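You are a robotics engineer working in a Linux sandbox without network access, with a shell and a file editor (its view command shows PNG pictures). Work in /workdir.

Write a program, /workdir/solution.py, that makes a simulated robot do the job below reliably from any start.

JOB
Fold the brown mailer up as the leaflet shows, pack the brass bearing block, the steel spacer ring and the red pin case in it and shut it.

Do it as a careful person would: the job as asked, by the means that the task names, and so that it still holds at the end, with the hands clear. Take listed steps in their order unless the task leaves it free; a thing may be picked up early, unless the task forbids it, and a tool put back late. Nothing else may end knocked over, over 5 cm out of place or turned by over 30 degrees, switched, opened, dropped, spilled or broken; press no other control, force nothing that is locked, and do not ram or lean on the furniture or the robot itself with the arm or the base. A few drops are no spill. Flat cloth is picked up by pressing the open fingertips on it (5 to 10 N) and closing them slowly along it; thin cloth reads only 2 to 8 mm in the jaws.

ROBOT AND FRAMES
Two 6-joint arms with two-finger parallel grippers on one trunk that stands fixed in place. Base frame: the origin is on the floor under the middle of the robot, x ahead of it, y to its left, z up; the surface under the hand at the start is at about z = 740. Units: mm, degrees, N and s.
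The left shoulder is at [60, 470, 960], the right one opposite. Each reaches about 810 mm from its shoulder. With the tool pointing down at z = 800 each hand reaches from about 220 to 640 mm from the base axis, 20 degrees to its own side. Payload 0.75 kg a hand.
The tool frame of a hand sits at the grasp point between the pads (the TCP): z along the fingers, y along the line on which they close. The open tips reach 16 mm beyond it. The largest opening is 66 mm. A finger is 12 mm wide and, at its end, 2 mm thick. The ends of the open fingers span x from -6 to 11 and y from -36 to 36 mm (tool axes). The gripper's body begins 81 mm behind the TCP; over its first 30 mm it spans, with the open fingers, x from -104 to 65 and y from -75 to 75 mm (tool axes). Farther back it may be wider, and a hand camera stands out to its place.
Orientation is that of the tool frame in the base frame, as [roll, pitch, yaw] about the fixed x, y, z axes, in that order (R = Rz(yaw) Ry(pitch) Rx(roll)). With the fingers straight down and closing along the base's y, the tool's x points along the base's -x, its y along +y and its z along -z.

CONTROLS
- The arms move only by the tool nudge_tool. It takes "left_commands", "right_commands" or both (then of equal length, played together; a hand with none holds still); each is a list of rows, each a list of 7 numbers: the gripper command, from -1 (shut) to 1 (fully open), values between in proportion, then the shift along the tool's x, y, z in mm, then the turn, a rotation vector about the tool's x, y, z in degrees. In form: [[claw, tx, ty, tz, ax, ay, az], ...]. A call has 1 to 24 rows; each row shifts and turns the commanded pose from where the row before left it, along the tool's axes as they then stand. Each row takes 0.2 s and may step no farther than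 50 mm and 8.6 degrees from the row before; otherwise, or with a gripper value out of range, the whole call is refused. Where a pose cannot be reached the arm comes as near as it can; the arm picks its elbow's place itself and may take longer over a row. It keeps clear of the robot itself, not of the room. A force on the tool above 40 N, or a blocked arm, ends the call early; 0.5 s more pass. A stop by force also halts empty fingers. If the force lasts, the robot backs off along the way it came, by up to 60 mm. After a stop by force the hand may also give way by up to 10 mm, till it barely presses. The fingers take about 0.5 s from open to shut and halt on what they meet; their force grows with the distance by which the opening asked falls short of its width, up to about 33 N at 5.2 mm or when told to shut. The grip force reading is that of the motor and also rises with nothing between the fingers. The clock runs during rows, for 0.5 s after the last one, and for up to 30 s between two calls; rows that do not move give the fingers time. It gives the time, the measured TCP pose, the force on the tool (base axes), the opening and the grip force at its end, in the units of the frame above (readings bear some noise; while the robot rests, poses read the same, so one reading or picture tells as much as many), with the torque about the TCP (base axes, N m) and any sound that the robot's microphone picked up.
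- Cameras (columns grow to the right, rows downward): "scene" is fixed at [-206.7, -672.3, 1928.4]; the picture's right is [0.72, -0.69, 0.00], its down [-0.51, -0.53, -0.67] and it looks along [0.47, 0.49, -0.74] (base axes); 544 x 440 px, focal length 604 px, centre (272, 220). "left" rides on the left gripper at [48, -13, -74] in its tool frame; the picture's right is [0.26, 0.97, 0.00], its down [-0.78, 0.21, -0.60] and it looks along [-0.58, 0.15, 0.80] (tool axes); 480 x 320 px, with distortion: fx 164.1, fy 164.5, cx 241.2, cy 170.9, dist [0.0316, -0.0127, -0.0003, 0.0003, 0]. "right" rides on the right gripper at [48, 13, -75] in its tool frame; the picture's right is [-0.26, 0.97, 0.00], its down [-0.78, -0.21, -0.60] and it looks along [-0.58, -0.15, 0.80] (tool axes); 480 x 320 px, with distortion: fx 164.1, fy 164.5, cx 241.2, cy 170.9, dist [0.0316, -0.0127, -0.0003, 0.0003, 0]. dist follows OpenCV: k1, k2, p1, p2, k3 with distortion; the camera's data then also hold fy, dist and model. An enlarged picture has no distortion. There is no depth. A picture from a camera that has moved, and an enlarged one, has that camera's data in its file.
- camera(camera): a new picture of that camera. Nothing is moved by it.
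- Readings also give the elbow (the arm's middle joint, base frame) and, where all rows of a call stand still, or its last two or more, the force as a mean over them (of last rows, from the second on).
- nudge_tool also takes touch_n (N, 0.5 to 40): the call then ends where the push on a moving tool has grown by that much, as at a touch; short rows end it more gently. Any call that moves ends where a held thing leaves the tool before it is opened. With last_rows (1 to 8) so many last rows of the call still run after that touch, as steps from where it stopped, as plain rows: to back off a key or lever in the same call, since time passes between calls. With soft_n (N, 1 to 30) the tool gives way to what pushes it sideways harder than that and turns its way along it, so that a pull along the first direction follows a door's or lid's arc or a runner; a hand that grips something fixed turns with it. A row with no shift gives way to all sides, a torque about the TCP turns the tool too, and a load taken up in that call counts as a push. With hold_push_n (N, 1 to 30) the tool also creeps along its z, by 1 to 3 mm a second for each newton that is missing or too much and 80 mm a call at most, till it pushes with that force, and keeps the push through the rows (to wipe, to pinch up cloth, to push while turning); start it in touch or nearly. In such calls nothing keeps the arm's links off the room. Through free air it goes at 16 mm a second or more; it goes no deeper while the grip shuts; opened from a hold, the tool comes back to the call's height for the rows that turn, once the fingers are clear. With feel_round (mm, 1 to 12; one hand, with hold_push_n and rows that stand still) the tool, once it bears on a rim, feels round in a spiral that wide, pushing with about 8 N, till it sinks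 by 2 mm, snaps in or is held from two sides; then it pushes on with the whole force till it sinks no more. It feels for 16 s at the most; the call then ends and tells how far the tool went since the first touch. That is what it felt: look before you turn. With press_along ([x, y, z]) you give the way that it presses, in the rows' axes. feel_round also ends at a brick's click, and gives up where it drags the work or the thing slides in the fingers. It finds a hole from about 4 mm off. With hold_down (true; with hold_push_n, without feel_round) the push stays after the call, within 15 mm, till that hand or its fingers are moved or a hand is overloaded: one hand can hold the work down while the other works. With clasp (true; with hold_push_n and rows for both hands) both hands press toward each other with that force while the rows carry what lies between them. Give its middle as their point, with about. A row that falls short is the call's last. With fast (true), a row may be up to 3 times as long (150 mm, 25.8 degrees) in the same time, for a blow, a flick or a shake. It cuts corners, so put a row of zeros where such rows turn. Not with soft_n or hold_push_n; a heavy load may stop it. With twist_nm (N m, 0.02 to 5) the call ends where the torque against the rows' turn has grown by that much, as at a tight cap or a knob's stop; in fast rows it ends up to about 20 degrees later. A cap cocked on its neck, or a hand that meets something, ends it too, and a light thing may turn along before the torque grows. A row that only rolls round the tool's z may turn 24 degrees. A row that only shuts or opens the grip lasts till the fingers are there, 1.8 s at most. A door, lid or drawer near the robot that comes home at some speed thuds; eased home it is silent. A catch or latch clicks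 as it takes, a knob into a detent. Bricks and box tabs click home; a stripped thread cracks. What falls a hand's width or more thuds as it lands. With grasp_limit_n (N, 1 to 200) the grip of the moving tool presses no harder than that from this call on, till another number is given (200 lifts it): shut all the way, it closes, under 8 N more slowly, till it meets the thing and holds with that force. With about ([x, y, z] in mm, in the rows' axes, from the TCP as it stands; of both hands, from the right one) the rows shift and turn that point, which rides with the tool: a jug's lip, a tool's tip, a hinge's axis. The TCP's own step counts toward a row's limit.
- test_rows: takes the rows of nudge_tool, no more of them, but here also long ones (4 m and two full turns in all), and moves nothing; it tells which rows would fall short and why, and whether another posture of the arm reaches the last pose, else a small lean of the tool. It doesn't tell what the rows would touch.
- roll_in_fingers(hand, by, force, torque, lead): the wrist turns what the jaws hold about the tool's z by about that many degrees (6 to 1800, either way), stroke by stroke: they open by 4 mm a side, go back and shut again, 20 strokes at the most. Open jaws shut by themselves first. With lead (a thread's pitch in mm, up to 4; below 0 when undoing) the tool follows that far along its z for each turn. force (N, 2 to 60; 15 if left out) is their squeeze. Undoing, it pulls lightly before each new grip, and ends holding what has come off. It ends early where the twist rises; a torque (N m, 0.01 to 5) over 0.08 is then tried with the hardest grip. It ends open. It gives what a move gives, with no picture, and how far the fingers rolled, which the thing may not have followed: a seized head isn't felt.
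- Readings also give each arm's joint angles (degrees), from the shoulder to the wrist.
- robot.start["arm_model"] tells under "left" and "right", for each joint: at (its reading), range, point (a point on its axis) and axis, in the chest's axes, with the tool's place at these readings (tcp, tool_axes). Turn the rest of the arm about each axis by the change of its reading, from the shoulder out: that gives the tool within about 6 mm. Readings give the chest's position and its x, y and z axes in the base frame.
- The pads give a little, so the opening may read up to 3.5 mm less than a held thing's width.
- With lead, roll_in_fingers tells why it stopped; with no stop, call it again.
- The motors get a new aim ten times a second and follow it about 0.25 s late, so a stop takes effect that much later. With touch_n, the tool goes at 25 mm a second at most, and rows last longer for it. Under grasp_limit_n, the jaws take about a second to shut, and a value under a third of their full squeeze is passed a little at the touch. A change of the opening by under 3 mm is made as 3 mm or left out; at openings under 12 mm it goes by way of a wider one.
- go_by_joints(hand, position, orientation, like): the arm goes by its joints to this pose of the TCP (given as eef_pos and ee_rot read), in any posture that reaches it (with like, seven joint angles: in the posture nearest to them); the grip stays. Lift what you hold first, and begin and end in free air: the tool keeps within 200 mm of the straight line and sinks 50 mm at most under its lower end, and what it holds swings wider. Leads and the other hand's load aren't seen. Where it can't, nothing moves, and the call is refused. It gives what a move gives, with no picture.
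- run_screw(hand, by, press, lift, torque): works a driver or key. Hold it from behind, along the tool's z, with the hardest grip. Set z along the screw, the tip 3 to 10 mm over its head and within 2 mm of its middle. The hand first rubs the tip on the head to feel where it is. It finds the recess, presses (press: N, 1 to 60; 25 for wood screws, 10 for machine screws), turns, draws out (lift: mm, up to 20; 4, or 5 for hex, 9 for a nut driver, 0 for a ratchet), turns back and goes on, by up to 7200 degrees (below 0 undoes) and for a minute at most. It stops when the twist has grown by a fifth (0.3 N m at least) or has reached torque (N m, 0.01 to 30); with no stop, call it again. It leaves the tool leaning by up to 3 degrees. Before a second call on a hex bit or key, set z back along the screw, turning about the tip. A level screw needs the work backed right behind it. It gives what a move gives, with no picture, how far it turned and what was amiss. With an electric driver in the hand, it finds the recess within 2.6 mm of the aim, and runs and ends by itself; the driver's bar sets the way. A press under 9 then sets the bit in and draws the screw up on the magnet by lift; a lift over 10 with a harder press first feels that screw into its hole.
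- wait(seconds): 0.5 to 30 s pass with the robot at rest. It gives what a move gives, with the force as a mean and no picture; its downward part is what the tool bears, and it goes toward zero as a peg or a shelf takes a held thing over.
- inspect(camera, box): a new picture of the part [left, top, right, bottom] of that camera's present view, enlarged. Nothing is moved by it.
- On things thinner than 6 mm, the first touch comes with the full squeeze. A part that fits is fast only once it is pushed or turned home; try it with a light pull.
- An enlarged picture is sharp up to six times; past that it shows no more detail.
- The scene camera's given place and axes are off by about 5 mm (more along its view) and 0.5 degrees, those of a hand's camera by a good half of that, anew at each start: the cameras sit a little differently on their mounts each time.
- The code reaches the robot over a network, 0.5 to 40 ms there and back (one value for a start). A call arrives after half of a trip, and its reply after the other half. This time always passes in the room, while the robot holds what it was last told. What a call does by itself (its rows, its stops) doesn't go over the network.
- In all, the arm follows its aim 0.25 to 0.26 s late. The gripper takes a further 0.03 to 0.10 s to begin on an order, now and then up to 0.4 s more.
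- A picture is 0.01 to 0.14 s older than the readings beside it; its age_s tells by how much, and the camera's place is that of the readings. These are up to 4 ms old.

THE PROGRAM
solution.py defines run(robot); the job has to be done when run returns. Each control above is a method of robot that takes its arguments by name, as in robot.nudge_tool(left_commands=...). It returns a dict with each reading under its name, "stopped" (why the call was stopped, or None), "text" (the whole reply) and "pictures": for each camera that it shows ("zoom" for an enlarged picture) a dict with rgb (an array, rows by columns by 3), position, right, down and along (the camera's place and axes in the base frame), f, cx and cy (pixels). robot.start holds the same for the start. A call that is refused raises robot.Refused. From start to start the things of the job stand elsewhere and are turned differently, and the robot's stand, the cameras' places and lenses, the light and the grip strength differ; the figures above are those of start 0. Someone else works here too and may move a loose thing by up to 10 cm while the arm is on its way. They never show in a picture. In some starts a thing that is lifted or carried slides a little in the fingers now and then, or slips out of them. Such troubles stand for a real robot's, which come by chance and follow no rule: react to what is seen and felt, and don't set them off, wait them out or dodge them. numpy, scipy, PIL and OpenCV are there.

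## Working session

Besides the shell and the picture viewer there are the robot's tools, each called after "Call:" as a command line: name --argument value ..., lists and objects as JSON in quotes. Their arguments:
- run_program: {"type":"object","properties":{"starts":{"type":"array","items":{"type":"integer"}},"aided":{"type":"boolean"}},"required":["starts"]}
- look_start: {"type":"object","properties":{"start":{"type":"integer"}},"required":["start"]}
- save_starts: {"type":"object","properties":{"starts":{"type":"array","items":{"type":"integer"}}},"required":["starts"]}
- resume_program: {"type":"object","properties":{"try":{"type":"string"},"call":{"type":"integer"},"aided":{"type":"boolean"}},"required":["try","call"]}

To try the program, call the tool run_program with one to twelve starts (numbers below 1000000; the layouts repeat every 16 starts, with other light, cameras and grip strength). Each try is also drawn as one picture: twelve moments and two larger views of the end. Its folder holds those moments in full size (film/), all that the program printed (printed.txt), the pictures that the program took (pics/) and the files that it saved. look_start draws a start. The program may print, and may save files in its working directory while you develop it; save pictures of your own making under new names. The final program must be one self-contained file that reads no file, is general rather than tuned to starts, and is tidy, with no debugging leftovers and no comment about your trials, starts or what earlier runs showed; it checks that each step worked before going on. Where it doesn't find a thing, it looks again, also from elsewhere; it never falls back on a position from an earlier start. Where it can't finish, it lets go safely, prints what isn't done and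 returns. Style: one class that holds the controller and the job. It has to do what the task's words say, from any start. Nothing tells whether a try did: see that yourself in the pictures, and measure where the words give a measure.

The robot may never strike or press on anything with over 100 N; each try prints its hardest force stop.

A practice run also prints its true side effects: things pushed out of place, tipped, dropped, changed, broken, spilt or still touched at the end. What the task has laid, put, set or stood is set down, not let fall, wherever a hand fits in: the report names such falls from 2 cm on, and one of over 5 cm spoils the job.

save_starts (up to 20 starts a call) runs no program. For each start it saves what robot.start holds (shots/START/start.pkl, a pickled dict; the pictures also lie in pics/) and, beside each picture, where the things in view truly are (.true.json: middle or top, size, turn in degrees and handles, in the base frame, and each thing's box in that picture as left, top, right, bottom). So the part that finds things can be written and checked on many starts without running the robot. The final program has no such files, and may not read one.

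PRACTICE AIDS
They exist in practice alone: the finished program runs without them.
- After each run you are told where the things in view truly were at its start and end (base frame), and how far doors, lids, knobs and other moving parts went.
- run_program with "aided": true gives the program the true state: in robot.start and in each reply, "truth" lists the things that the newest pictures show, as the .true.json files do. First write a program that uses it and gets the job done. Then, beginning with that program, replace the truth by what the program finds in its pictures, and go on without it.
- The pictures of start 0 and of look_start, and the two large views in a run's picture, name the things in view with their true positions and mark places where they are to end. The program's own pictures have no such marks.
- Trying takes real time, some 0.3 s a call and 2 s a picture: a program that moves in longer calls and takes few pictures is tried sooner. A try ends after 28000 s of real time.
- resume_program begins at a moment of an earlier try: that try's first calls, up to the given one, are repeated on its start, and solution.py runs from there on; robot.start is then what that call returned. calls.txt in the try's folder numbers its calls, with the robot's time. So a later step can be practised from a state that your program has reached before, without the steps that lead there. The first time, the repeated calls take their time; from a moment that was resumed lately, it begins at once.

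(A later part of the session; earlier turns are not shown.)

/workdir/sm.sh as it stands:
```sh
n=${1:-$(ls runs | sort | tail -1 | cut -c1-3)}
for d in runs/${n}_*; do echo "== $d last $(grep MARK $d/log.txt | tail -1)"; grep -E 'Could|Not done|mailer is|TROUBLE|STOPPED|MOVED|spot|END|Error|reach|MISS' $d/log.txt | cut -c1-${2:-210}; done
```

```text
truly, parts that move: brown mailer left inner wall turns from 90 (shut) to 0 (open) degrees: 0 at the start, 0 to 0 on the way, -0 at the end; brown mailer left wall top turns from 90 (shut) to 0 (open) degrees: 0 at the start, 0 to 22.6 on the way, 9.1 at the end; brown mailer right back ear turns from 90 (shut) to 0 (open) degrees: 0 at the start, -1.1 to 0.1 on the way, -0.9 at the end; brown mailer left outer wall turns from 90 (shut) to 0 (open) degrees: 0 at the start, -0.8 to 2.2 on the way, -0.7 at the end; brown mailer right outer wall turns from 90 (shut) to 0 (open) degrees: -0 at the start, -13.5 to 1.9 on the way, -1.4 at the end; brown mailer left back ear turns from 90 (shut) to 0 (open) degrees: 0 at the start, -8 to 0.1 on the way, -1.3 at the end; brown mailer right wall top turns from 90 (shut) to 0 (open) degrees: 0 at the start, -2.5 to 0.2 on the way, -0.5 at the end; brown mailer right inner wall turns from 90 (shut) to 0 (open) degrees: 0 at the start, -1.4 to 0.1 on the way, -0.5 at the end

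start 7: the program ran to its end; ended at 1038 s after 733 calls; force stops 1, the hardest at 40 N; side effects: none; picture: runs/057_start7/film.png
truly, at the start (base frame, mm): brown mailer middle [273.0, -67.0, 741.0], turned -94.0 degrees; brass bearing block middle [398.0, -409.0, 748.0], turned -21.0 degrees; brown mailer inside top [277.0, -67.0, 743.0], turned -94.0 degrees; steel spacer ring middle [375.0, 348.0, 748.0], turned 83.0 degrees; red pin case middle [524.0, 370.0, 749.0], turned -155.0 degrees; brown mailer left inner wall middle [287.0, 157.0, 741.0], turned to 0.0 degrees (shut 90.0, open 0.0); brown mailer left wall top middle [285.0, 118.0, 741.0], turned to 0.0 degrees (shut 90.0, open 0.0); brown mailer left outer wall middle [282.0, 78.0, 741.0], turned to 0.0 degrees (shut 90.0, open 0.0); brown mailer left back ear middle [383.0, 61.0, 741.0], turned to 0.0 degrees (shut 90.0, open 0.0); brown mailer back wall middle [376.0, -73.0, 741.0], turned to -0.0 degrees (shut 90.0, open 0.0); brown mailer front wall middle [170.0, -60.0, 741.0], turned to 0.0 degrees (shut 90.0, open 0.0); brown mailer left front ear middle [180.0, 75.0, 741.0], turned to -0.0 degrees (shut 90.0, open 0.0); brown mailer right outer wall middle [263.0, -211.0, 741.0], turned to -0.0 degrees (shut 90.0, open 0.0); brown mailer right back ear middle [365.0, -208.0, 741.0], turned to 0.0 degrees (shut 90.0, open 0.0); brown mailer left lid wing middle [485.0, 44.0, 741.0], turned to 0.0 degrees (shut 90.0, open 0.0); brown mailer right front ear middle [162.0, -195.0, 741.0], turned to -0.0 degrees (shut 90.0, open 0.0)
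truly, at the end (base frame, mm): brown mailer middle [509.0, -142.0, 741.0], turned -51.0 degrees; brass bearing block middle [543.0, -176.0, 751.0], turned 39.0 degrees; brown mailer inside top [512.0, -139.0, 743.0], turned -51.0 degrees; steel spacer ring middle [486.0, -150.0, 751.0], turned -160.0 degrees; red pin case middle [485.0, -92.0, 752.0], turned 36.0 degrees; brown mailer tuck flap middle [458.0, -183.0, 912.0], turned to -2.6 degrees (shut 90.0, open 0.0); brown mailer right lid wing middle [567.0, -220.0, 831.0], turned to 88.5 degrees (shut 90.0, open 0.0); brown mailer right wall top middle [575.0, -224.0, 814.0], turned to 91.0 degrees (shut 90.0, open 0.0); brown mailer right front ear middle [547.0, -247.0, 777.0], turned to 89.6 degrees (shut 90.0, open 0.0); brown mailer front wall middle [457.0, -184.0, 778.0], turned to 89.7 degrees (shut 90.0, open 0.0); brown mailer lid middle [519.0, -134.0, 853.0], turned to 52.6 degrees (shut 90.0, open 0.0); brown mailer right outer wall middle [577.0, -226.0, 778.0], turned to 89.6 degrees (shut 90.0, open 0.0); brown mailer left wall top middle [442.0, -60.0, 815.0], turned to 82.4 degrees (shut 90.0, open 0.0); brown mailer left lid wing middle [444.0, -69.0, 831.0], turned to 88.5 degrees (shut 90.0, open 0.0); brown mailer left outer wall middle [440.0, -58.0, 778.0], turned to 89.7 degrees (shut 90.0, open 0.0); brown mailer left inner wall middle [445.0, -63.0, 779.0], turned to 97.0 degrees (shut 90.0, open 0.0)
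truly, parts that move: brown mailer left inner wall turns from 90 (shut) to 0 (open) degrees: 0 at the start, 0 to 111.5 on the way, 97 at the end; brown mailer left wall top turns from 90 (shut) to 0 (open) degrees: 0 at the start, 0 to 99.2 on the way, 82.4 at the end; brown mailer left outer wall turns from 90 (shut) to 0 (open) degrees: 0 at the start, 0 to 90.4 on the way, 89.7 at the end; brown mailer left back ear turns from 90 (shut) to 0 (open) degrees: 0 at the start, -9.3 to 133.2 on the way, 89.6 at the end; brown mailer back wall turns from 90 (shut) to 0 (open) degrees: -0 at the start, -0.1 to 140.5 on the way, 91 at the end; brown mailer front wall turns from 90 (shut) to 0 (open) degrees: 0 at the start, 0 to 144.3 on the way, 89.7 at the end; brown mailer left front ear turns from 90 (shut) to 0 (open) degrees: -0 at the start, -21.4 to 139.7 on the way, 89.6 at the end; brown mailer right outer wall turns from 90 (shut) to 0 (open) degrees: -0 at the start, -0 to 90.3 on the way, 89.6 at the end

start 8: the program ran to its end; ended at 809 s after 536 calls; force stops 0; side effects: none; picture: runs/057_start8/film.png
truly, at the start (base frame, mm): brown mailer middle [288.0, 120.0, 741.0], turned -124.0 degrees; brass bearing block middle [440.0, -244.0, 748.0], turned -80.0 degrees; brown mailer inside top [292.0, 117.0, 743.0], turned -124.0 degrees; steel spacer ring middle [519.0, 308.0, 748.0], turned -100.0 degrees; red pin case middle [529.0, 464.0, 749.0], turned -14.0 degrees; brown mailer left front ear middle [280.0, 288.0, 741.0], turned to -0.0 degrees (shut 90.0, open 0.0); brown mailer left wall top middle [392.0, 272.0, 741.0], turned to 0.0 degrees (shut 90.0, open 0.0); brown mailer left inner wall middle [414.0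, 305.0, 741.0], turned to 0.0 degrees (shut 90.0, open 0.0); brown mailer left outer wall middle [370.0, 240.0, 741.0], turned to 0.0 degrees (shut 90.0, open 0.0); brown mailer right back ear middle [296.0, -49.0, 741.0], turned to 0.0 degrees (shut 90.0, open 0.0); brown mailer right outer wall middle [207.0, 0.0, 741.0], turned to -0.0 degrees (shut 90.0, open 0.0); brown mailer right wall top middle [184.0, -33.0, 741.0], turned to 0.0 degrees (shut 90.0, open 0.0); brown mailer left back ear middle [448.0, 174.0, 741.0], turned to 0.0 degrees (shut 90.0, open 0.0); brown mailer back wall middle [374.0, 62.0, 741.0], turned to -0.0 degrees (shut 90.0, open 0.0); brown mailer front wall middle [203.0, 177.0, 741.0], turned to 0.0 degrees (shut 90.0, open 0.0); brown mailer right inner wall middle [162.0, -66.0, 741.0], turned to 0.0 degrees (shut 90.0, open 0.0)
truly, at the end (base frame, mm): brown mailer middle [447.0, -1.0, 741.0], turned -90.0 degrees; brass bearing block middle [463.0, -439.0, 748.0], turned -139.0 degrees; brown mailer inside top [451.0, -1.0, 743.0], turned -90.0 degrees; steel spacer ring middle [375.0, 433.0, 748.0], turned -80.0 degrees; red pin case middle [529.0, 464.0, 749.0], turned -14.0 degrees; brown mailer left lid wing middle [514.0, 123.0, 880.0], turned to 9.6 degrees (shut 90.0, open 0.0); brown mailer right lid wing middle [517.0, -126.0, 880.0], turned to 0.7 degrees (shut 90.0, open 0.0); brown mailer right inner wall middle [447.0, -201.0, 787.0], turned to 0.9 degrees (shut 90.0, open 0.0); brown mailer left wall top middle [447.0, 104.0, 815.0], turned to 83.4 degrees (shut 90.0, open 0.0); brown mailer right wall top middle [447.0, -183.0, 752.0], turned to 56.4 degrees (shut 90.0, open 0.0); brown mailer left outer wall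 middle [447.0, 108.0, 778.0], turned to 89.6 degrees (shut 90.0, open 0.0); brown mailer left inner wall middle [447.0, 101.0, 779.0], turned to 96.0 degrees (shut 90.0, open 0.0); brown mailer right front ear middle [406.0, -121.0, 777.0], turned to 60.3 degrees (shut 90.0, open 0.0); brown mailer right back ear middle [485.0, -112.0, 778.0], turned to 77.7 degrees (shut 90.0, open 0.0); brown mailer right outer wall middle [447.0, -146.0, 745.0], turned to 5.5 degrees (shut 90.0, open 0.0); brown mailer tuck flap middle [521.0, -1.0, 977.0], turned to -0.2 degrees (shut 90.0, open 0.0)
truly, parts that move: brown mailer left front ear turns from 90 (shut) to 0 (open) degrees: -0 at the start, -13.6 to 139.5 on the way, 89.6 at the end; brown mailer left wall top turns from 90 (shut) to 0 (open) degrees: 0 at the start, -0.1 to 97.9 on the way, 83.4 at the end; brown mailer left inner wall turns from 90 (shut) to 0 (open) degrees: 0 at the start, 0 to 111.1 on the way, 96 at the end; brown mailer left outer wall turns from 90 (shut) to 0 (open) degrees: 0 at the start, 0 to 90.4 on the way, 89.6 at the end; brown mailer right back ear turns from 90 (shut) to 0 (open) degrees: 0 at the start, -1.1 to 137 on the way, 77.7 at the end; brown mailer right outer wall turns from 90 (shut) to 0 (open) degrees: -0 at the start, -0 to 90.4 on the way, 5.5 at the end; brown mailer right wall top turns from 90 (shut) to 0 (open) degrees: 0 at the start, 0 to 99.6 on the way, 56.4 at the end; brown mailer left back ear turns from 90 (shut) to 0 (open) degrees: 0 at the start, -7.4 to 136.2 on the way, 89.6 at the end

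start 9: the program ran to its end; ended at 416 s after 306 calls; force stops 0; side effects: sample box left inner is still touched; picture: runs/057_start9/film.png
truly, at the start (base frame, mm): brown mailer middle [239.0, 14.0, 741.0], turned -99.0 degrees; brass bearing block middle [422.0, -299.0, 748.0], turned -86.0 degrees; brown mailer inside top [243.0, 14.0, 743.0], turned -99.0 degrees; steel spacer ring middle [438.0, 245.0, 748.0], turned 109.0 degrees; red pin case middle [574.0, 275.0, 749.0], turned 143.0 degrees; brown mailer left back ear middle [360.0, 132.0, 741.0], turned to 0.0 degrees (shut 90.0, open 0.0); brown mailer left inner wall middle [273.0, 236.0, 741.0], turned to 0.0 degrees (shut 90.0, open 0.0); brown mailer left wall top middle [267.0, 197.0, 741.0], turned to 0.0 degrees (shut 90.0, open 0.0); brown mailer left outer wall middle [261.0, 157.0, 741.0], turned to 0.0 degrees (shut 90.0, open 0.0); brown mailer left lid wing middle [461.0, 107.0, 741.0], turned to 0.0 degrees (shut 90.0, open 0.0); brown mailer left front ear middle [159.0, 163.0, 741.0], turned to -0.0 degrees (shut 90.0, open 0.0); brown mailer back wall middle [341.0, -1.0, 741.0], turned to -0.0 degrees (shut 90.0, open 0.0); brown mailer lid middle [441.0, -16.0, 741.0], turned to -0.0 degrees (shut 90.0, open 0.0); brown mailer right back ear middle [320.0, -135.0, 741.0], turned to 0.0 degrees (shut 90.0, open 0.0); brown mailer right outer wall middle [218.0, -129.0, 741.0], turned to -0.0 degrees (shut 90.0, open 0.0); brown mailer right wall top middle [212.0, -169.0, 741.0], turned to 0.0 degrees (shut 90.0, open 0.0)
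truly, at the end (base frame, mm): brown mailer middle [375.0, -322.0, 755.0], turned -34.0 degrees; brass bearing block middle [464.0, -439.0, 748.0], turned -141.0 degrees; brown mailer inside top [378.0, -318.0, 756.0], turned -34.0 degrees; steel spacer ring middle [465.0, 432.0, 748.0], turned 129.0 degrees; red pin case middle [314.0, 433.0, 749.0], turned 140.0 degrees; brown mailer front wall middle [341.0, -373.0, 804.0], turned to 84.5 degrees (shut 90.0, open 0.0); brown mailer right front ear middle [449.0, -453.0, 803.0], turned to -9.3 degrees (shut 90.0, open 0.0); brown mailer lid middle [454.0, -207.0, 858.0], turned to -0.2 degrees (shut 90.0, open 0.0); brown mailer right lid wing middle [561.0, -265.0, 852.0], turned to -29.0 degrees (shut 90.0, open 0.0); brown mailer tuck flap middle [484.0, -163.0, 940.0], turned to -0.0 degrees (shut 90.0, open 0.0); brown mailer back wall middle [423.0, -252.0, 773.0], turned to 68.6 degrees (shut 90.0, open 0.0); brown mailer right back ear middle [535.0, -328.0, 771.0], turned to -0.9 degrees (shut 90.0, open 0.0); brown mailer right outer wall middle [495.0, -404.0, 756.0], turned to 1.0 degrees (shut 90.0, open 0.0); brown mailer right wall top middle [528.0, -426.0, 756.0], turned to -1.2 degrees (shut 90.0, open 0.0); brown mailer left lid wing middle [350.0, -139.0, 861.0], turned to 8.3 degrees (shut 90.0, open 0.0); brown mailer left front ear middle [227.0, -300.0, 803.0], turned to -7.0 degrees (shut 90.0, open 0.0)
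truly, parts that move: brown mailer left back ear turns from 90 (shut) to 0 (open) degrees: 0 at the start, -9.3 to 0 on the way, -2.1 at the end; brown mailer left inner wall turns from 90 (shut) to 0 (open) degrees: 0 at the start, -0.1 to 0 on the way, -0.1 at the end; brown mailer left wall top turns from 90 (shut) to 0 (open) degrees: 0 at the start, -0.1 to 1.2 on the way, 1.2 at the end; brown mailer left outer wall turns from 90 (shut) to 0 (open) degrees: 0 at the start, -0.3 to 0.6 on the way, -0.2 at the end; brown mailer left lid wing turns from 90 (shut) to 0 (open) degrees: 0 at the start, 0 to 31.1 on the way, 8.3 at the end; brown mailer left front ear turns from 90 (shut) to 0 (open) degrees: -0 at the start, -22 to 0.2 on the way, -7 at the end; brown mailer back wall turns from 90 (shut) to 0 (open) degrees: -0 at the start, -0 to 140.5 on the way, 68.6 at the end; brown mailer lid turns from 90 (shut) to 0 (open) degrees: -0 at the start, -1 to 12.8 on the way, -0.2 at the end

start 13: the program ran to its end; ended at 1100 s after 778 calls; force stops 0; side effects: none; picture: runs/057_start13/film.png
truly, at the start (base frame, mm): brown mailer middle [296.0, 87.0, 741.0], turned -106.0 degrees; brass bearing block middle [647.0, -284.0, 748.0], turned 22.0 degrees; brown mailer inside top [300.0, 86.0, 743.0], turned -106.0 degrees; steel spacer ring middle [267.0, 323.0, 748.0], turned -50.0 degrees; red pin case middle [517.0, 284.0, 749.0], turned 82.0 degrees; brown mailer right outer wall middle [257.0, -52.0, 741.0], turned to -0.0 degrees (shut 90.0, open 0.0); brown mailer right wall top middle [247.0, -91.0, 741.0], turned to 0.0 degrees (shut 90.0, open 0.0); brown mailer right back ear middle [358.0, -70.0, 741.0], turned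 to 0.0 degrees (shut 90.0, open 0.0); brown mailer left inner wall middle [357.0, 303.0, 741.0], turned to 0.0 degrees (shut 90.0, open 0.0); brown mailer left wall top middle [346.0, 266.0, 741.0], turned to 0.0 degrees (shut 90.0, open 0.0); brown mailer left outer wall middle [335.0, 227.0, 741.0], turned to 0.0 degrees (shut 90.0, open 0.0); brown mailer right inner wall middle [236.0, -128.0, 741.0], turned to 0.0 degrees (shut 90.0, open 0.0); brown mailer right front ear middle [162.0, -15.0, 741.0], turned to -0.0 degrees (shut 90.0, open 0.0); brown mailer back wall middle [396.0, 60.0, 741.0], turned to -0.0 degrees (shut 90.0, open 0.0); brown mailer left front ear middle [235.0, 245.0, 741.0], turned to -0.0 degrees (shut 90.0, open 0.0); brown mailer left back ear middle [431.0, 190.0, 741.0], turned to 0.0 degrees (shut 90.0, open 0.0)
truly, at the end (base frame, mm): brown mailer middle [415.0, 100.0, 741.0], turned -111.0 degrees; brass bearing block middle [406.0, 55.0, 751.0], turned -20.0 degrees; brown mailer inside top [419.0, 99.0, 743.0], turned -111.0 degrees; steel spacer ring middle [401.0, 110.0, 751.0], turned 26.0 degrees; red pin case middle [451.0, 153.0, 752.0], turned -20.0 degrees; brown mailer left lid wing middle [487.0, 206.0, 870.0], turned to -2.1 degrees (shut 90.0, open 0.0); brown mailer left wall top middle [452.0, 199.0, 814.0], turned to 94.8 degrees (shut 90.0, open 0.0); brown mailer left outer wall middle [453.0, 202.0, 778.0], turned to 89.7 degrees (shut 90.0, open 0.0); brown mailer left inner wall middle [451.0, 195.0, 778.0], turned to 84.6 degrees (shut 90.0, open 0.0); brown mailer right lid wing middle [385.0, 6.0, 854.0], turned to 86.9 degrees (shut 90.0, open 0.0); brown mailer tuck flap middle [392.0, 109.0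, 950.0], turned to -0.3 degrees (shut 90.0, open 0.0); brown mailer right wall top middle [378.0, 2.0, 814.0], turned to 94.0 degrees (shut 90.0, open 0.0); brown mailer right outer wall middle [376.0, -1.0, 778.0], turned to 89.6 degrees (shut 90.0, open 0.0); brown mailer lid middle [442.0, 90.0, 869.0], turned to 32.6 degrees (shut 90.0, open 0.0); brown mailer right inner wall middle [379.0, 5.0, 778.0], turned to 85.4 degrees (shut 90.0, open 0.0); brown mailer front wall middle [352.0, 124.0, 778.0], turned to 89.6 degrees (shut 90.0, open 0.0)
truly, parts that move: brown mailer right outer wall turns from 90 (shut) to 0 (open) degrees: -0 at the start, -0 to 90.4 on the way, 89.6 at the end; brown mailer right wall top turns from 90 (shut) to 0 (open) degrees: 0 at the start, 0 to 100.1 on the way, 94 at the end; brown mailer right back ear turns from 90 (shut) to 0 (open) degrees: 0 at the start, -1.1 to 139.8 on the way, 89.6 at the end; brown mailer left inner wall turns from 90 (shut) to 0 (open) degrees: 0 at the start, -0.2 to 110.5 on the way, 84.6 at the end; brown mailer left wall top turns from 90 (shut) to 0 (open) degrees: 0 at the start, -0.3 to 99.2 on the way, 94.8 at the end; brown mailer left outer wall turns from 90 (shut) to 0 (open) degrees: 0 at the start, 0 to 90.4 on the way, 89.7 at the end; brown mailer right inner wall turns from 90 (shut) to 0 (open) degrees: 0 at the start, 0 to 109.4 on the way, 85.4 at the end; brown mailer right front ear turns from 90 (shut) to 0 (open) degrees: -0 at the start, -14.6 to 136.2 on the way, 89.6 at the end

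start 10: the program ran to its end; ended at 758 s after 505 calls; force stops 0; side effects: none; picture: runs/057_start10/film.png
truly, at the start (base frame, mm): brown mailer middle [310.0, 34.0, 741.0], turned -126.0 degrees; brass bearing block middle [580.0, -323.0, 748.0], turned 9.0 degrees; brown mailer inside top [313.0, 32.0, 743.0], turned -126.0 degrees; steel spacer ring middle [387.0, 333.0, 748.0], turned 88.0 degrees; red pin case middle [594.0, 329.0, 749.0], turned -83.0 degrees; brown mailer left inner wall middle [440.0, 216.0, 741.0], turned to 0.0 degrees (shut 90.0, open 0.0); brown mailer left wall top middle [417.0, 184.0, 741.0], turned to 0.0 degrees (shut 90.0, open 0.0); brown mailer left front ear middle [306.0, 203.0, 741.0], turned to -0.0 degrees (shut 90.0, open 0.0); brown mailer right outer wall middle [225.0, -84.0, 741.0], turned to -0.0 degrees (shut 90.0, open 0.0); brown mailer right back ear middle [314.0, -135.0, 741.0], turned to 0.0 degrees (shut 90.0, open 0.0); brown mailer left outer wall middle [394.0, 152.0, 741.0], turned to 0.0 degrees (shut 90.0, open 0.0); brown mailer right wall top middle [202.0, -116.0, 741.0], turned to 0.0 degrees (shut 90.0, open 0.0); brown mailer back wall middle [393.0, -26.0, 741.0], turned to -0.0 degrees (shut 90.0, open 0.0); brown mailer right inner wall middle [179.0, -148.0, 741.0], turned to 0.0 degrees (shut 90.0, open 0.0); brown mailer right front ear middle [148.0, -17.0, 741.0], turned to -0.0 degrees (shut 90.0, open 0.0); brown mailer front wall middle [226.0, 94.0, 741.0], turned to 0.0 degrees (shut 90.0, open 0.0)
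truly, at the end (base frame, mm): brown mailer middle [453.0, 5.0, 741.0], turned -90.0 degrees; brass bearing block middle [474.0, -432.0, 748.0], turned -139.0 degrees; brown mailer inside top [457.0, 5.0, 743.0], turned -90.0 degrees; steel spacer ring middle [466.0, 442.0, 748.0], turned 108.0 degrees; red pin case middle [315.0, 441.0, 749.0], turned -40.0 degrees; brown mailer left lid wing middle [515.0, 130.0, 880.0], turned to 7.4 degrees (shut 90.0, open 0.0); brown mailer right lid wing middle [521.0, -119.0, 880.0], turned to -1.2 degrees (shut 90.0, open 0.0); brown mailer right inner wall middle [454.0, -214.0, 763.0], turned to -0.6 degrees (shut 90.0, open 0.0); brown mailer left wall top middle [452.0, 110.0, 815.0], turned to 83.0 degrees (shut 90.0, open 0.0); brown mailer right wall top middle [454.0, -179.0, 744.0], turned to 29.2 degrees (shut 90.0, open 0.0); brown mailer left outer wall middle [452.0, 113.0, 778.0], turned to 89.7 degrees (shut 90.0, open 0.0); brown mailer right front ear middle [414.0, -113.0, 776.0], turned to 64.9 degrees (shut 90.0, open 0.0); brown mailer left inner wall middle [452.0, 106.0, 779.0], turned to 96.4 degrees (shut 90.0, open 0.0); brown mailer right back ear middle [490.0, -106.0, 777.0], turned to 77.3 degrees (shut 90.0, open 0.0); brown mailer right outer wall middle [453.0, -140.0, 742.0], turned to 0.4 degrees (shut 90.0, open 0.0); brown mailer tuck flap middle [520.0, 5.0, 977.0], turned to -1.2 degrees (shut 90.0, open 0.0)
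truly, parts that move: brown mailer left inner wall turns from 90 (shut) to 0 (open) degrees: 0 at the start, 0 to 110.6 on the way, 96.4 at the end; brown mailer left wall top turns from 90 (shut) to 0 (open) degrees: 0 at the start, 0 to 99 on the way, 83 at the end; brown mailer left front ear turns from 90 (shut) to 0 (open) degrees: -0 at the start, -13.6 to 139.5 on the way, 89.6 at the end; brown mailer right outer wall turns from 90 (shut) to 0 (open) degrees: -0 at the start, -0 to 3.7 on the way, 0.4 at the end; brown mailer right back ear turns from 90 (shut) to 0 (open) degrees: 0 at the start, -1.1 to 133.3 on the way, 77.3 at the end; brown mailer left outer wall turns from 90 (shut) to 0 (open) degrees: 0 at the start, -0.1 to 90.4 on the way, 89.7 at the end; brown mailer right wall top turns from 90 (shut) to 0 (open) degrees: 0 at the start, -0.1 to 29.5 on the way, 29.2 at the end; brown mailer back wall turns from 90 (shut) to 0 (open) degrees: -0 at the start, -0 to 139.8 on the way, 89.8 at the end

start 11: the program ran to its end; ended at 1038 s after 709 calls; force stops 0; side effects: none; picture: runs/057_start11/film.png
truly, at the start (base frame, mm): brown mailer middle [305.0, 45.0, 741.0], turned -92.0 degrees; brass bearing block middle [540.0, -294.0, 748.0], turned -170.0 degrees; brown mailer inside top [309.0, 45.0, 743.0], turned -92.0 degrees; steel spacer ring middle [427.0, 271.0, 748.0], turned 80.0 degrees; red pin case middle [559.0, 289.0, 749.0], turned 139.0 degrees; brown mailer left wall top middle [311.0, 230.0, 741.0], turned to 0.0 degrees (shut 90.0, open 0.0); brown mailer right outer wall middle [300.0, -99.0, 741.0], turned to -0.0 degrees (shut 90.0, open 0.0); brown mailer left outer wall middle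 [310.0, 190.0, 741.0], turned to 0.0 degrees (shut 90.0, open 0.0); brown mailer right back ear middle [402.0, -93.0, 741.0], turned to 0.0 degrees (shut 90.0, open 0.0); brown mailer left inner wall middle [313.0, 269.0, 741.0], turned to 0.0 degrees (shut 90.0, open 0.0); brown mailer right wall top middle [299.0, -139.0, 741.0], turned to 0.0 degrees (shut 90.0, open 0.0); brown mailer left back ear middle [411.0, 177.0, 741.0], turned to 0.0 degrees (shut 90.0, open 0.0); brown mailer right inner wall middle [298.0, -179.0, 741.0], turned to 0.0 degrees (shut 90.0, open 0.0); brown mailer back wall middle [408.0, 42.0, 741.0], turned to -0.0 degrees (shut 90.0, open 0.0); brown mailer right front ear middle [199.0, -86.0, 741.0], turned to -0.0 degrees (shut 90.0, open 0.0); brown mailer left front ear middle [208.0, 184.0, 741.0], turned to -0.0 degrees (shut 90.0, open 0.0)
truly, at the end (base frame, mm): brown mailer left wall top middle [449.0, 111.0, 815.0], turned to 89.4 degrees (shut 90.0, open 0.0); brown mailer right wall top middle [443.0, -99.0, 815.0], turned to 81.9 degrees (shut 90.0, open 0.0); brown mailer left outer wall middle [450.0, 114.0, 778.0], turned to 89.6 degrees (shut 90.0, open 0.0); brown mailer right outer wall middle [443.0, -103.0, 778.0], turned to 89.7 degrees (shut 90.0, open 0.0); brown mailer left lid wing middle [450.0, 103.0, 785.0], turned to 89.2 degrees (shut 90.0, open 0.0); brown mailer right lid wing middle [444.0, -92.0, 785.0], turned to 89.2 degrees (shut 90.0, open 0.0); brown mailer right inner wall middle [443.0, -96.0, 779.0], turned to 97.5 degrees (shut 90.0, open 0.0); brown mailer left inner wall middle [449.0, 107.0, 779.0], turned to 90.1 degrees (shut 90.0, open 0.0); brown mailer lid middle [446.0, 6.0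, 812.0], turned to 91.0 degrees (shut 90.0, open 0.0); brown mailer back wall middle [512.0, 4.0, 778.0], turned to 91.0 degrees (shut 90.0, open 0.0); brown mailer front wall middle [379.0, 8.0, 778.0], turned to 89.3 degrees (shut 90.0, open 0.0); brown mailer tuck flap middle [382.0, 8.0, 777.0], turned to 88.7 degrees (shut 90.0, open 0.0); leaflet middle [799.0, -50.0, 873.0], turned -90.0 degrees
truly, parts that move: brown mailer left wall top turns from 90 (shut) to 0 (open) degrees: 0 at the start, 0 to 99.2 on the way, 89.4 at the end; brown mailer right outer wall turns from 90 (shut) to 0 (open) degrees: -0 at the start, -0 to 90.3 on the way, 89.7 at the end; brown mailer left outer wall turns from 90 (shut) to 0 (open) degrees: 0 at the start, 0 to 90.4 on the way, 89.6 at the end; brown mailer right back ear turns from 90 (shut) to 0 (open) degrees: 0 at the start, -1.1 to 138.1 on the way, 89.6 at the end; brown mailer left inner wall turns from 90 (shut) to 0 (open) degrees: 0 at the start, -0.1 to 110.9 on the way, 90.1 at the end; brown mailer right wall top turns from 90 (shut) to 0 (open) degrees: 0 at the start, 0 to 99.5 on the way, 81.9 at the end; brown mailer left back ear turns from 90 (shut) to 0 (open) degrees: 0 at the start, -9.1 to 133.8 on the way, 89.6 at the end; brown mailer right inner wall turns from 90 (shut) to 0 (open) degrees: 0 at the start, 0 to 108.2 on the way, 97.5 at the end

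start 15: the program ran to its end; ended at 1005 s after 681 calls; force stops 0; side effects: none; picture: runs/057_start15/film.png
truly, at the start (base frame, mm): brown mailer middle [274.0, 1.0, 741.0], turned -114.0 degrees; brass bearing block middle [569.0, -214.0, 748.0], turned -145.0 degrees; brown mailer inside top [278.0, -1.0, 743.0], turned -114.0 degrees; steel spacer ring middle [520.0, 371.0, 748.0], turned -120.0 degrees; red pin case middle [541.0, 213.0, 749.0], turned -148.0 degrees; brown mailer right back ear middle [312.0, -164.0, 741.0], turned to 0.0 degrees (shut 90.0, open 0.0); brown mailer back wall middle [369.0, -41.0, 741.0], turned to -0.0 degrees (shut 90.0, open 0.0); brown mailer left inner wall middle [366.0, 205.0, 741.0], turned to 0.0 degrees (shut 90.0, open 0.0); brown mailer right lid wing middle [411.0, -197.0, 741.0], turned to 0.0 degrees (shut 90.0, open 0.0); brown mailer lid middle [461.0, -83.0, 741.0], turned to -0.0 degrees (shut 90.0, open 0.0); brown mailer right outer wall middle [215.0, -131.0, 741.0], turned to -0.0 degrees (shut 90.0, open 0.0); brown mailer left wall top middle [350.0, 170.0, 741.0], turned to 0.0 degrees (shut 90.0, open 0.0); brown mailer right wall top middle [199.0, -168.0, 741.0], turned to 0.0 degrees (shut 90.0, open 0.0); brown mailer left outer wall middle [334.0, 133.0, 741.0], turned to 0.0 degrees (shut 90.0, open 0.0); brown mailer right inner wall middle [183.0, -204.0, 741.0], turned to 0.0 degrees (shut 90.0, open 0.0); brown mailer left back ear middle [423.0, 82.0, 741.0], turned to 0.0 degrees (shut 90.0, open 0.0)
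truly, at the end (base frame, mm): brown mailer left wall top middle [468.0, 108.0, 815.0], turned to 82.9 degrees (shut 90.0, open 0.0); brown mailer right wall top middle [460.0, -102.0, 815.0], turned to 89.6 degrees (shut 90.0, open 0.0); brown mailer left outer wall middle [468.0, 111.0, 778.0], turned to 89.7 degrees (shut 90.0, open 0.0); brown mailer right outer wall middle [460.0, -106.0, 778.0], turned to 89.6 degrees (shut 90.0, open 0.0); brown mailer left lid wing middle [468.0, 100.0, 785.0], turned to 89.2 degrees (shut 90.0, open 0.0); brown mailer left inner wall middle [468.0, 104.0, 779.0], turned to 96.4 degrees (shut 90.0, open 0.0); brown mailer right inner wall middle [460.0, -98.0, 779.0], turned to 89.8 degrees (shut 90.0, open 0.0); brown mailer lid middle [464.0, 3.0, 812.0], turned to 91.0 degrees (shut 90.0, open 0.0); brown mailer front wall middle [397.0, 5.0, 778.0], turned to 89.3 degrees (shut 90.0, open 0.0); brown mailer tuck flap middle [400.0, 5.0, 777.0], turned to 88.7 degrees (shut 90.0, open 0.0); brown mailer back wall middle [530.0, 0.0, 778.0], turned to 91.0 degrees (shut 90.0, open 0.0); leaflet middle [747.0, 61.0, 873.0], turned -92.0 degrees
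truly, parts that move: brown mailer right back ear turns from 90 (shut) to 0 (open) degrees: 0 at the start, -1.1 to 135.3 on the way, 89.6 at the end; brown mailer back wall turns from 90 (shut) to 0 (open) degrees: -0 at the start, -0 to 140.4 on the way, 91 at the end; brown mailer left inner wall turns from 90 (shut) to 0 (open) degrees: 0 at the start, 0 to 112 on the way, 96.4 at the end; brown mailer right lid wing turns from 90 (shut) to 0 (open) degrees: 0 at the start, -2.1 to 117.8 on the way, 89.2 at the end; brown mailer lid turns from 90 (shut) to 0 (open) degrees: -0 at the start, -2.3 to 91 on the way, 91 at the end; brown mailer right outer wall turns from 90 (shut) to 0 (open) degrees: -0 at the start, -0 to 90.4 on the way, 89.6 at the end; brown mailer left wall top turns from 90 (shut) to 0 (open) degrees: 0 at the start, 0 to 99 on the way, 82.9 at the end; brown mailer right wall top turns from 90 (shut) to 0 (open) degrees: 0 at the start, -0.1 to 99.9 on the way, 89.6 at the end
```

```bash
cd /workdir; bash sm.sh 057 170 | grep -v -E 'spot|MOVED'; for s in 1 5 9 13 8; do echo "== $s"; awk '/MARK 5 /,/MARK 6 |Could/' runs/057_start$s/log.txt | cut -c1-170 | grep -A5 ' 132 ' ; done
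```

```text
== runs/057_start1 last MARK 19 699 t 1017.3
   NOTE 255 left hand out of reach, approached as far as the arm can row 1 (row 1: the arm can't take that pose from this posture; short by 0.0 mm and 4.0 degrees)
   NOTE 406 left hand out of reach, approached as far as the arm can row 1 (row 1: the arm can't take that pose from this posture; short by 0.0 mm and 4.0 degrees)
STOPPED stopped in row 5 (right hand): the held thing left the tool; the commanded pose is now the measured one
STOPPED stopped in row 6 (left hand): the held thing left the tool; the commanded pose is now the measured one
Could not bend the tuck: the tuck panel stands at 8 degrees
TROUBLE 15 @ ['bend_tuck:1292', 'require:747']
The mailer is folded, packed and shut.
END ('steel', [-16.0, -2.0, 11.0], 0) ('brass', [6.0, -55.0, 11.0], 0) ('red p', [19.0, 45.0, 12.0], 0)
== runs/057_start10 last MARK 9 393 t 610.5
   NOTE 303 right hand out of reach, approached as far as the arm can row 1 (row 1: the arm can't take that pose from this posture; short by 0.0 mm and 4.0 degrees)
   NOTE 341 right hand out of reach, approached as far as the arm can row 1 (row 1: the arm can't take that pose from this posture; short by 0.0 mm and 3.0 degrees)
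Could not fold the right side wall: the right outer panel stands at 14 degrees
TROUBLE 10 @ ['fold_side:1091', 'raise_side:1030', 'require:747']
Could not fold the right side wall: the right outer panel stands at 4 degrees
TROUBLE 10 @ ['fold_side:1091', 'raise_side:1030', 'require:747']
Could not fold the right side wall: the right outer panel stands at 1 degrees
TROUBLE 10 @ ['fold_side:1091', 'raise_side:1030', 'require:747']
Not done: fold the right side wall, seat the side walls, pack the steel spacer ring, pack the red pin case, pack the brass bearing block, bend the tuck, bend the left win
END ('steel', [15.0, 442.0, 8.0], 0) ('brass', [24.0, -432.0, 8.0], 0) ('red p', [-136.0, 441.0, 9.0], 0)
== runs/057_start11 last MARK 19 708 t 1037.7
STOPPED stopped in row 4 (left hand): the held thing left the tool; the commanded pose is now the measured one
Could not shut the lid: the lid panel stands at 56 degrees
TROUBLE 19 @ ['shut_lid:1374', 'require:747']
The mailer is folded, packed and shut.
END ('steel', [-18.0, 9.0, 11.0], 0) ('brass', [11.0, -43.0, 11.0], 0) ('red p', [10.0, 60.0, 12.0], 0)
== runs/057_start13 last MARK 17 701 t 998.3
   NOTE 251 left hand out of reach, approached as far as the arm can row 1 (row 1: the arm can't take that pose from this posture; short by 0.0 mm and 3.0 degrees)
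   NOTE 398 left hand out of reach, approached as far as the arm can row 1 (row 1: the arm can't take that pose from this posture; short by 0.0 mm and 3.0 degrees)
STOPPED stopped in row 5 (right hand): the held thing left the tool; the commanded pose is now the measured one
Could not bend the left wing: the left wing panel stands at 7 degrees
TROUBLE 16 @ ['bend_wing:1312', 'require:747']
Could not bend the left wing: the left wing panel stands at 7 degrees
TROUBLE 16 @ ['bend_wing:1312', 'require:747']
Could not bend the right wing: the right wing panel stands at 23 degrees
TROUBLE 17 @ ['bend_wing:1312', 'require:747']
691 bent      r[33 -82 164] e[-4.5 -0.9 -0.8] f[-4 -9 -1] g2 box(3,2,-0) rw107 MISS6
Could not put the wings in: the lid panel stands at 0 degrees
TROUBLE 18 @ ['enter_wings:1337', 'require:747']
Could not put the wings in: the lid panel stands at 13 degrees
TROUBLE 18 @ ['enter_wings:1337', 'require:747']
   NOTE 768 right hand out of reach, approached as far as the arm can row 7 (row 7: joint 4 at its end (1 is at the shoulder); short by 10.0 mm and 5.0 degrees)
Could not put the wings in: a move was stopped: row 7 (row 7: joint 4 at its end (1 is at the shoulder); short by 10.0 mm and 5.0 degrees)
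TROUBLE 18 @ ['enter_wings:1328', 'follow:1321', 'move:306']
769 all       l[0 79 153] e[0. 0. 0.] f[0 -1 7] g42 r[-10 -78 130] e[0. 0. 0.] f[0 1 3] g43 box(23,-21,-0) F90 B90 lid63 lfe90 lbe90 lw-6 lO90 lT95 lI84 rfe90 rbe90 rw96 
Not done: put the wings in, shut the lid
END ('steel', [6.0, -17.0, 11.0], 0) ('brass', [30.0, -66.0, 11.0], 0) ('red p', [38.0, 41.0, 12.0], 0)
== runs/057_start15 last MARK 19 680 t 1004.5
   NOTE 387 left hand out of reach, approached as far as the arm can row 1 (row 1: the arm can't take that pose from this posture; short by 0.0 mm and 3.0 degrees)
STOPPED stopped in row 5 (right hand): the held thing left the tool; the commanded pose is now the measured one
STOPPED stopped in row 11 (left hand): the held thing left the tool; the commanded pose is now the measured one
Could not bend the tuck: the tuck panel stands at 29 degrees
TROUBLE 15 @ ['bend_tuck:1292', 'require:747']
The mailer is folded, packed and shut.
END ('steel', [-12.0, 4.0, 11.0], 0) ('brass', [12.0, -47.0, 11.0], 0) ('red p', [19.0, 51.0, 12.0], 0)
== runs/057_start2 last MARK 19 688 t 1034.6
STOPPED stopped in row 5 (right hand): the held thing left the tool; the commanded pose is now the measured one
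STOPPED stopped in row 11 (left hand): the held thing left the tool; the commanded pose is now the measured one
Could not bend the tuck: the tuck panel stands at 2 degrees
TROUBLE 15 @ ['bend_tuck:1292', 'require:747']
The mailer is folded, packed and shut.
END ('steel', [-22.0, -0.0, 11.0], 0) ('brass', [5.0, -53.0, 11.0], 0) ('red p', [9.0, 49.0, 12.0], 0)
== runs/057_start5 last MARK 5 182 t 243.3
Could not raise the front wall: the mailer does not look as it should
TROUBLE 6 @ ['raise_front:937', 'look:706']
Could not raise the front wall: the mailer does not look as it should
TROUBLE 6 @ ['look:706']
Could not raise the front wall: the mailer does not look as it should
TROUBLE 6 @ ['look:706']
Not done: raise the front wall, fold the right ears in, fold the left ears in, fold the left side wall, fold the right side wall, seat the side walls, pack the steel spac
END ('steel', [455.0, 583.0, 8.0], 0) ('brass', [-385.0, 364.0, 8.0], 0) ('red p', [416.0, 728.0, 9.0], 0)
== runs/057_start7 last MARK 18 619 t 912.4
   NOTE 244 left hand out of reach, approached as far as the arm can row 1 (row 1: the arm can't take that pose from this posture; short by 0.0 mm and 3.0 degrees)
   NOTE 391 left hand out of reach, approached as far as the arm can row 1 (row 1: the arm can't take that pose from this posture; short by 0.0 mm and 3.0 degrees)
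STOPPED stopped in row 5 (right hand): the held thing left the tool; the commanded pose is now the measured one
STOPPED stopped in row 11 (left hand): the held thing left the tool; the commanded pose is now the measured one
639 tuck      l[-40 19 127] e[-0.1 4.1 23.8] f[1 -4 4] g46 r[-91 -9 40] e[-5.4 -2.1 -8.7] f[-4 -1 4] g0 box(20,-46,8) lid53 MISS25
642 tuck      l[-58 20 112] e[-2.5 4.9 23.2] f[0 -6 6] g54 r[-92 -9 39] e[-6.2 -1.5 -9.6] f[-3 -1 3] g0 box(20,-46,9) lid64 tk-6 MISS25
646 tuck      l[-63 16 107] e[0.7 0.7 44. ] f[-2 11 10] g66 r[-108 -53  93] e[-2.1 1.7 5.2] f[5 0 -7] g0 box(23,-46,10) tk-0 MISS29
STOPPED stopped in row 2 (left hand): the force on the tool passed its limit at 40 N (the readings are from after the stop); the commanded pose is now the mea
Could not shut the lid: a move was stopped: stopped in row 2 (left hand): the force on the tool passed its limit at 40 N (the readings are from after the stop); the comma
TROUBLE 19 @ ['shut_lid:1368', 'move:306']
649 all       l[-69 18 93] e[0. 0. 0.] f[4 -19 -2] g66 r[-107 -53  94] e[-1.1 1.6 5.8] f[1 0 2] g0 box(23,-46,10) F90 B91 lid72 lfe90 lbe90 lw89 lO90 lT82 lI97 rfe90 rbe9
673 hold      r[-65 -96 74] e[0.5 4.7 0. ] f[-2 1 12] g0 box(-2,-8,2) lid47 tk1 MISS79
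675 tuck      l[-26 51 144] e[-6.1 36.3 14.2] f[-1 3 8] g62 r[-65 -96 74] e[0.8 4.5 -0.2] f[-2 0 12] g0 box(-2,-8,2) lid64 MISS78
Could not shut the lid: the mailer is not where it should be
TROUBLE 19 @ ['shut_lid:1363', 'glance:715']
702 hold      r[-65 -97 74] e[0.8 3.8 -0. ] f[-2 1 12] g0 box(-13,-27,13) lid42 MISS83
704 tuck      l[-35 57 139] e[-15.5 41.5  9.5] f[-2 17 6] g60 r[-65 -97 74] e[0.8 3.8 -0. ] f[-1 1 14] g0 box(-8,-29,10) B89 lid44 lw99 MISS82
709 tuck      l[-20 75 153] e[19.2 59.9 50. ] f[1 1 2] g48 r[-70 -58 74] e[1.5 3.5 -0. ] f[-2 1 12] g0 box(-1,-2,-2) lid41 lw88 MISS126
712 tuck      l[-40 71 125] e[15.2 56.3 36.5] f[0 1 2] g54 r[-70 -58 74] e[1.5 3.5 -0. ] f[0 0 13] g0 box(-1,-2,-2) lid54 MISS125
716 tuck      l[-48 70 113] e[15.8 54.7 50.7] f[1 -1 -1] g66 r[-90 -109 116] e[0.9 1. 3. ] f[4 -2 -4] g0 box(-1,-2,-2) B90 lid59 tk-0 MISS125
719 press     l[-57 71 115] e[6.2 56.1 54.2] f[1 1 7] g66 box(0,1,-2) lid73 tk-16 MISS126
Could not shut the lid: the lid panel stands at 44 degrees
TROUBLE 19 @ ['shut_lid:1374', 'require:747']
728 all       l[181 305 202] e[0.7 -0.6 1.5] f[5 -10 -1] g66 r[-177 -123 201] e[1.4 1.8 1.3] f[6 -6 -1] g66 box(-0,-3,-1) F90 B91 lid53 tk-3 lfe90 lbe90 lw88 lO90 lT82 lI
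Not done: shut the lid
END ('steel', [-23.0, 6.0, 11.0], 0) ('brass', [4.0, -51.0, 11.0], 0) ('red p', [14.0, 51.0, 12.0], 0)
== runs/057_start8 last MARK 9 335 t 544.4
STOPPED stopped in row 5 (left hand): the held thing left the tool; the commanded pose is now the measured one
Could not fold the right side wall: the right tabs did not click home
TROUBLE 10 @ ['fold_side:1099', 'close_side:1072']
Could not fold the right side wall: the right tabs did not click home
TROUBLE 10 @ ['fold_side:1099', 'close_side:1072']
Could not fold the right side wall: the right tabs did not click home
TROUBLE 10 @ ['fold_side:1099', 'close_side:1072']
Not done: fold the right side wall, seat the side walls, pack the steel spacer ring, pack the red pin case, pack the brass bearing block, bend the tuck, bend the left win
END ('steel', [-77.0, 431.0, 8.0], 0) ('brass', [13.0, -440.0, 8.0], 0) ('red p', [77.0, 463.0, 9.0], 0)
== runs/057_start9 last MARK 5 189 t 262.7
Could not raise the front wall: the mailer does not look as it should
TROUBLE 6 @ ['raise_front:937', 'look:706']
Could not raise the front wall: the mailer does not look as it should
TROUBLE 6 @ ['look:706']
Could not raise the front wall: the mailer does not look as it should
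TROUBLE 6 @ ['look:706']
Not done: raise the front wall, fold the right ears in, fold the left ears in, fold the left side wall, fold the right side wall, seat the side walls, pack the steel spac
END ('steel', [-688.0, -49.0, 8.0], 0) ('brass', [173.0, 81.0, 8.0], 0) ('red p', [-666.0, -199.0, 9.0], 0)
== 1
215 132       l[-7 19 61] e[-3.7 -2.9 0.7] f[-14  9  4] g66 r[19 -91  2] e[1.3 -0.2 -0.1] f[-3 -2 20] g0 box(8,-0,-5) F121
217 fit 0.07 x 479(-2) y -19(+1) yaw -16(+1)
219 152       l[4 16 49] e[-5.4 -6.2 3.3] f[-18 10 10] g66 r[20 -91  2] e[2. -0.7 -0.3] f[-1 -1 19] g0 box(6,-1,-2) F140 lfe-10 rfe-10
221 held      l[7 16 48] e[-2.7 -5.9 2.7] f[-8 2 8] g66 r[20 -90  2] e[2.4 -0.4 0.1] f[0 -2 20] g0 box(7,-0,-2) lfe-14 rfe-14
229 fit 0.02 x 485(-1) y -19(+2) yaw -18(+0) F 86(+2) B 74(-0)
MARK 6 230 t 331.5
== 5
221 132       l[-6 18 60] e[-3.1 -4.  0.4] f[-13  8  4] g66 r[22 -89  4] e[3.1 1.8 0.5] f[-2 -1 24] g0 box(3,0,-3) F121
223 fit 0.08 x 476(+2) y -10(-1) yaw -13(-0)
225 152       l[5 15 49] e[-5. -6.7 3.6] f[-18 10 11] g66 r[22 -89  4] e[3.7 1.3 0.3] f[-3 -1 22] g0 box(1,-0,-1) F141 lfe-11 rfe-11
227 held      l[8 16 48] e[-2. -5.9 2.1] f[-8 4 8] g66 r[22 -89  3] e[4.4 1. 0. ] f[-1 -1 22] g0 box(3,0,-1) F143 lfe-19 rfe-19
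235 fit 9.00 x 476(+58~12) y -10(+251~12) yaw -13(-71~4) F 80(-4~8) B 78(-17~4)
247 fit 9.00 x 876(+460~11) y -223(+101~11) yaw 46(-13~2) F 80(-4~8) B 78(-17~4) lid 1(-1~8) lw 7(-1~8)
== 9
228 132       l[-8 14 60] e[-4.6 -7.8 0.3] f[-14  7  4] g66 r[12 -92  3] e[-0.1 2. -0.4] f[-2 -1 22] g0 box(-8,-3,-2) F128 rO0
230 fit 0.07 x 480(+7) y -9(+3) yaw -11(+1)
232 152       l[4 14 51] e[-5.5 -8.3 5.6] f[-16  8 10] g66 r[16 -92  3] e[-0.1 2. -0.4] f[-2 0 22] g0 box(-6,-4,-1) F141 lfe-12 rfe-12
234 held      l[7 13 49] e[-2.6 -8.5 3.4] f[-8 2 8] g66 r[17 -92  4] e[0.9 2. 0.2] f[-1 0 22] g0 box(-4,-4,-1) F144 lfe-22 rfe-22
242 fit 9.00 x 480(+70~12) y -9(+256~12) yaw -11(-73~4) F 80(-5~8) B 79(-16~4)
254 fit 9.00 x 394(+19~2) y -239(+83~3) yaw -96(-151) F 60(-24~3) B 78(+10~2) lid 9(+9~2) lw 18(+9~3)
== 13
211 132       l[-4 18 61] e[-1.2 -3.7 0.9] f[-13  8  3] g66 r[22 -89  4] e[2.7 0.9 -0.3] f[-2 -1 20] g0 box(5,2,-5) F120
213 fit 0.09 x 479(+3) y -15(-2) yaw -16(+0)
215 152       l[4 14 49] e[-5.4 -8.4 3.1] f[-16  8 10] g66 r[22 -90  4] e[3.3 0.5 -0.5] f[-1 -1 19] g0 box(0,1,-0) F140 lfe-10 rfe-10
217 held      l[8 14 49] e[-1.8 -7.6 3.2] f[-8 1 8] g66 r[23 -90  4] e[4.3 0.6 0.2] f[1 -1 20] g0 box(1,1,-1) F142 lfe-15 rfe-15
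225 fit 0.03 x 482(+2) y -15(-1) yaw -17(-0) F 87(+2) B 73(-0)
MARK 6 226 t 327.9
== 8
184 132       l[-6 18 58] e[-2.7 -3.5 -1.6] f[-13  8  4] g66 r[23 -91  6] e[4.2 0.5 -0.2] f[4 2 19] g0 box(5,-4,-5) F120
186 fit 0.08 x 482(+5) y -12(+5) yaw -17(+0)
188 152       l[4 13 48] e[-5.9 -9.1 2.6] f[-18  9 11] g66 r[22 -93  5] e[4.4 -0.3 -0.9] f[3 3 18] g0 box(1,-6,-1) F140 lfe-10 rfe-10
190 held      l[6 14 47] e[-3.4 -8.3 1.4] f[-8 1 8] g66 r[23 -93  5] e[4.8 -0.3 -0.9] f[2 2 19] g0 box(3,-6,-2) lfe-14 rfe-14
198 fit 0.01 x 487(+4) y -15(+4) yaw -19(-0) F 86(+1) B 73(-1)
MARK 6 199 t 304.2
```

```bash
cd /workdir && for s in 5 9 1; do echo "== $s"; awk '/MARK 5 /,/ 132 /' runs/057_start$s/log.txt | cut -c1-170 ; done; sed -n 203,222p runs/057_start5/calls.txt | tr '\n' ';'; ls runs/057_start5/pics | grep png | tail -32 | tr '\n' ' '
```

```text
== 5
MARK 5 182 t 243.3
194 fit 0.04 x 455(+2) y -20(+0) yaw -10(-0)
196 tipped    l[-124  27  75] e[-3.8 -1.1 -1.7] f[-4 7 2] g66 r[152 -76 124] e[-0.3 0.4 1.8] f[-11 -4  4] g2 box(-0,3,-1) tilt6 B62 lid-1
208 fit 0.06 x 463(+4) y -18(+0) yaw -12(+1) F 8(-2)
210 broken    l[-100  17  38] e[-6.4 -4.8 -3.3] f[0 -1 3] g66 r[-33 -79  3] e[-3.6 2.8 -0.3] f[0 2 17] g0 box(-2,-2,-2) F20 B75
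220 fit 0.06 x 471(+2) y -9(+0) yaw -10(+1) F 18(-0)
221 132       l[-6 18 60] e[-3.1 -4.  0.4] f[-13  8  4] g66 r[22 -89  4] e[3.1 1.8 0.5] f[-2 -1 24] g0 box(3,0,-3) F121
== 9
MARK 5 189 t 262.7
201 fit 0.00 x 459(+7) y -18(+2) yaw -11(+0)
203 tipped    l[-123  24  78] e[1.3 -2.  0.7] f[-4 7 2] g66 r[147 -77 125] e[-1.3 -0.  1.2] f[-11 -5  4] g2 box(-5,-4,-0) tilt6 B63 lid-1
215 fit 0.03 x 467(+7) y -21(+1) yaw -13(+0) F 10(-2)
217 broken    l[-98 19 39] e[-4.6 -3.1 -1.6] f[0 -2 2] g66 r[-30 -78  3] e[1.4 0. -0.8] f[-2 -1 19] g0 box(-5,-3,-1) F23 B75
227 fit 0.04 x 482(+11) y -10(+2) yaw -10(+1) F 15(-5)
228 132       l[-8 14 60] e[-4.6 -7.8 0.3] f[-14  7  4] g66 r[12 -92  3] e[-0.1 2. -0.4] f[-2 -1 22] g0 box(-8,-3,-2) F128 rO0
== 1
MARK 5 176 t 233.2
188 fit 0.02 x 459(-1) y -21(+1) yaw -11(+0)
190 tipped    l[-126  26  78] e[-1.3 -1.6 1.2] f[-4 8 2] g66 r[149 -76 126] e[0.2 -1.  3.2] f[-11 -3  6] g2 box(3,-1,-1) tilt7 B62 lid-0
202 fit 0.04 x 464(-1) y -26(+2) yaw -14(+1) F 12(-0)
204 broken    l[-98 20 40] e[-4.8 -1.7 -1.4] f[-1 -1 3] g66 r[-27 -74  2] e[-1.  0.1 -0.1] f[-2 -4 19] g0 box(4,-1,-1) F23 B75
214 fit 0.05 x 473(+0) y -18(+2) yaw -12(+1) F 19(-1)
215 132       l[-7 19 61] e[-3.7 -2.9 0.7] f[-14  9  4] g66 r[19 -91  2] e[1.3 -0.2 -0.1] f[-3 -2 20] g0 box(8,-0,-5) F121
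203 279.6 s nudge_tool;204 280.6 s nudge_tool;205 281.7 s nudge_tool;206 282.4 s nudge_tool;207 282.4 s inspect;208 282.5 s camera;209 285.1 s nudge_tool;210 285.2 s camera;211 286.5 s nudge_tool;212 288.4 s nudge_tool;213 289.6 s nudge_tool;214 291.6 s nudge_tool;215 292.3 s nudge_tool;216 293.3 s nudge_tool;217 294.6 s nudge_tool;218 295.3 s nudge_tool;219 295.4 s inspect;220 295.4 s camera;221 299.4 s nudge_tool;222 299.4 s inspect;274_left.png 275_right.png 280_zoom.png 281_left.png 282_right.png 283_scene.png 284_zoom.png 291_zoom.png 292_left.png 293_right.png 296_zoom.png 297_zoom.png 298_left.png 299_right.png 303_zoom.png 304_left.png 305_right.png 306_scene.png 307_zoom.png 314_zoom.png 315_left.png 316_right.png 319_zoom.png 320_zoom.png 321_left.png 322_right.png 326_zoom.png 327_left.png 328_right.png 329_scene.png 330_zoom.png 334_scene.png 
```

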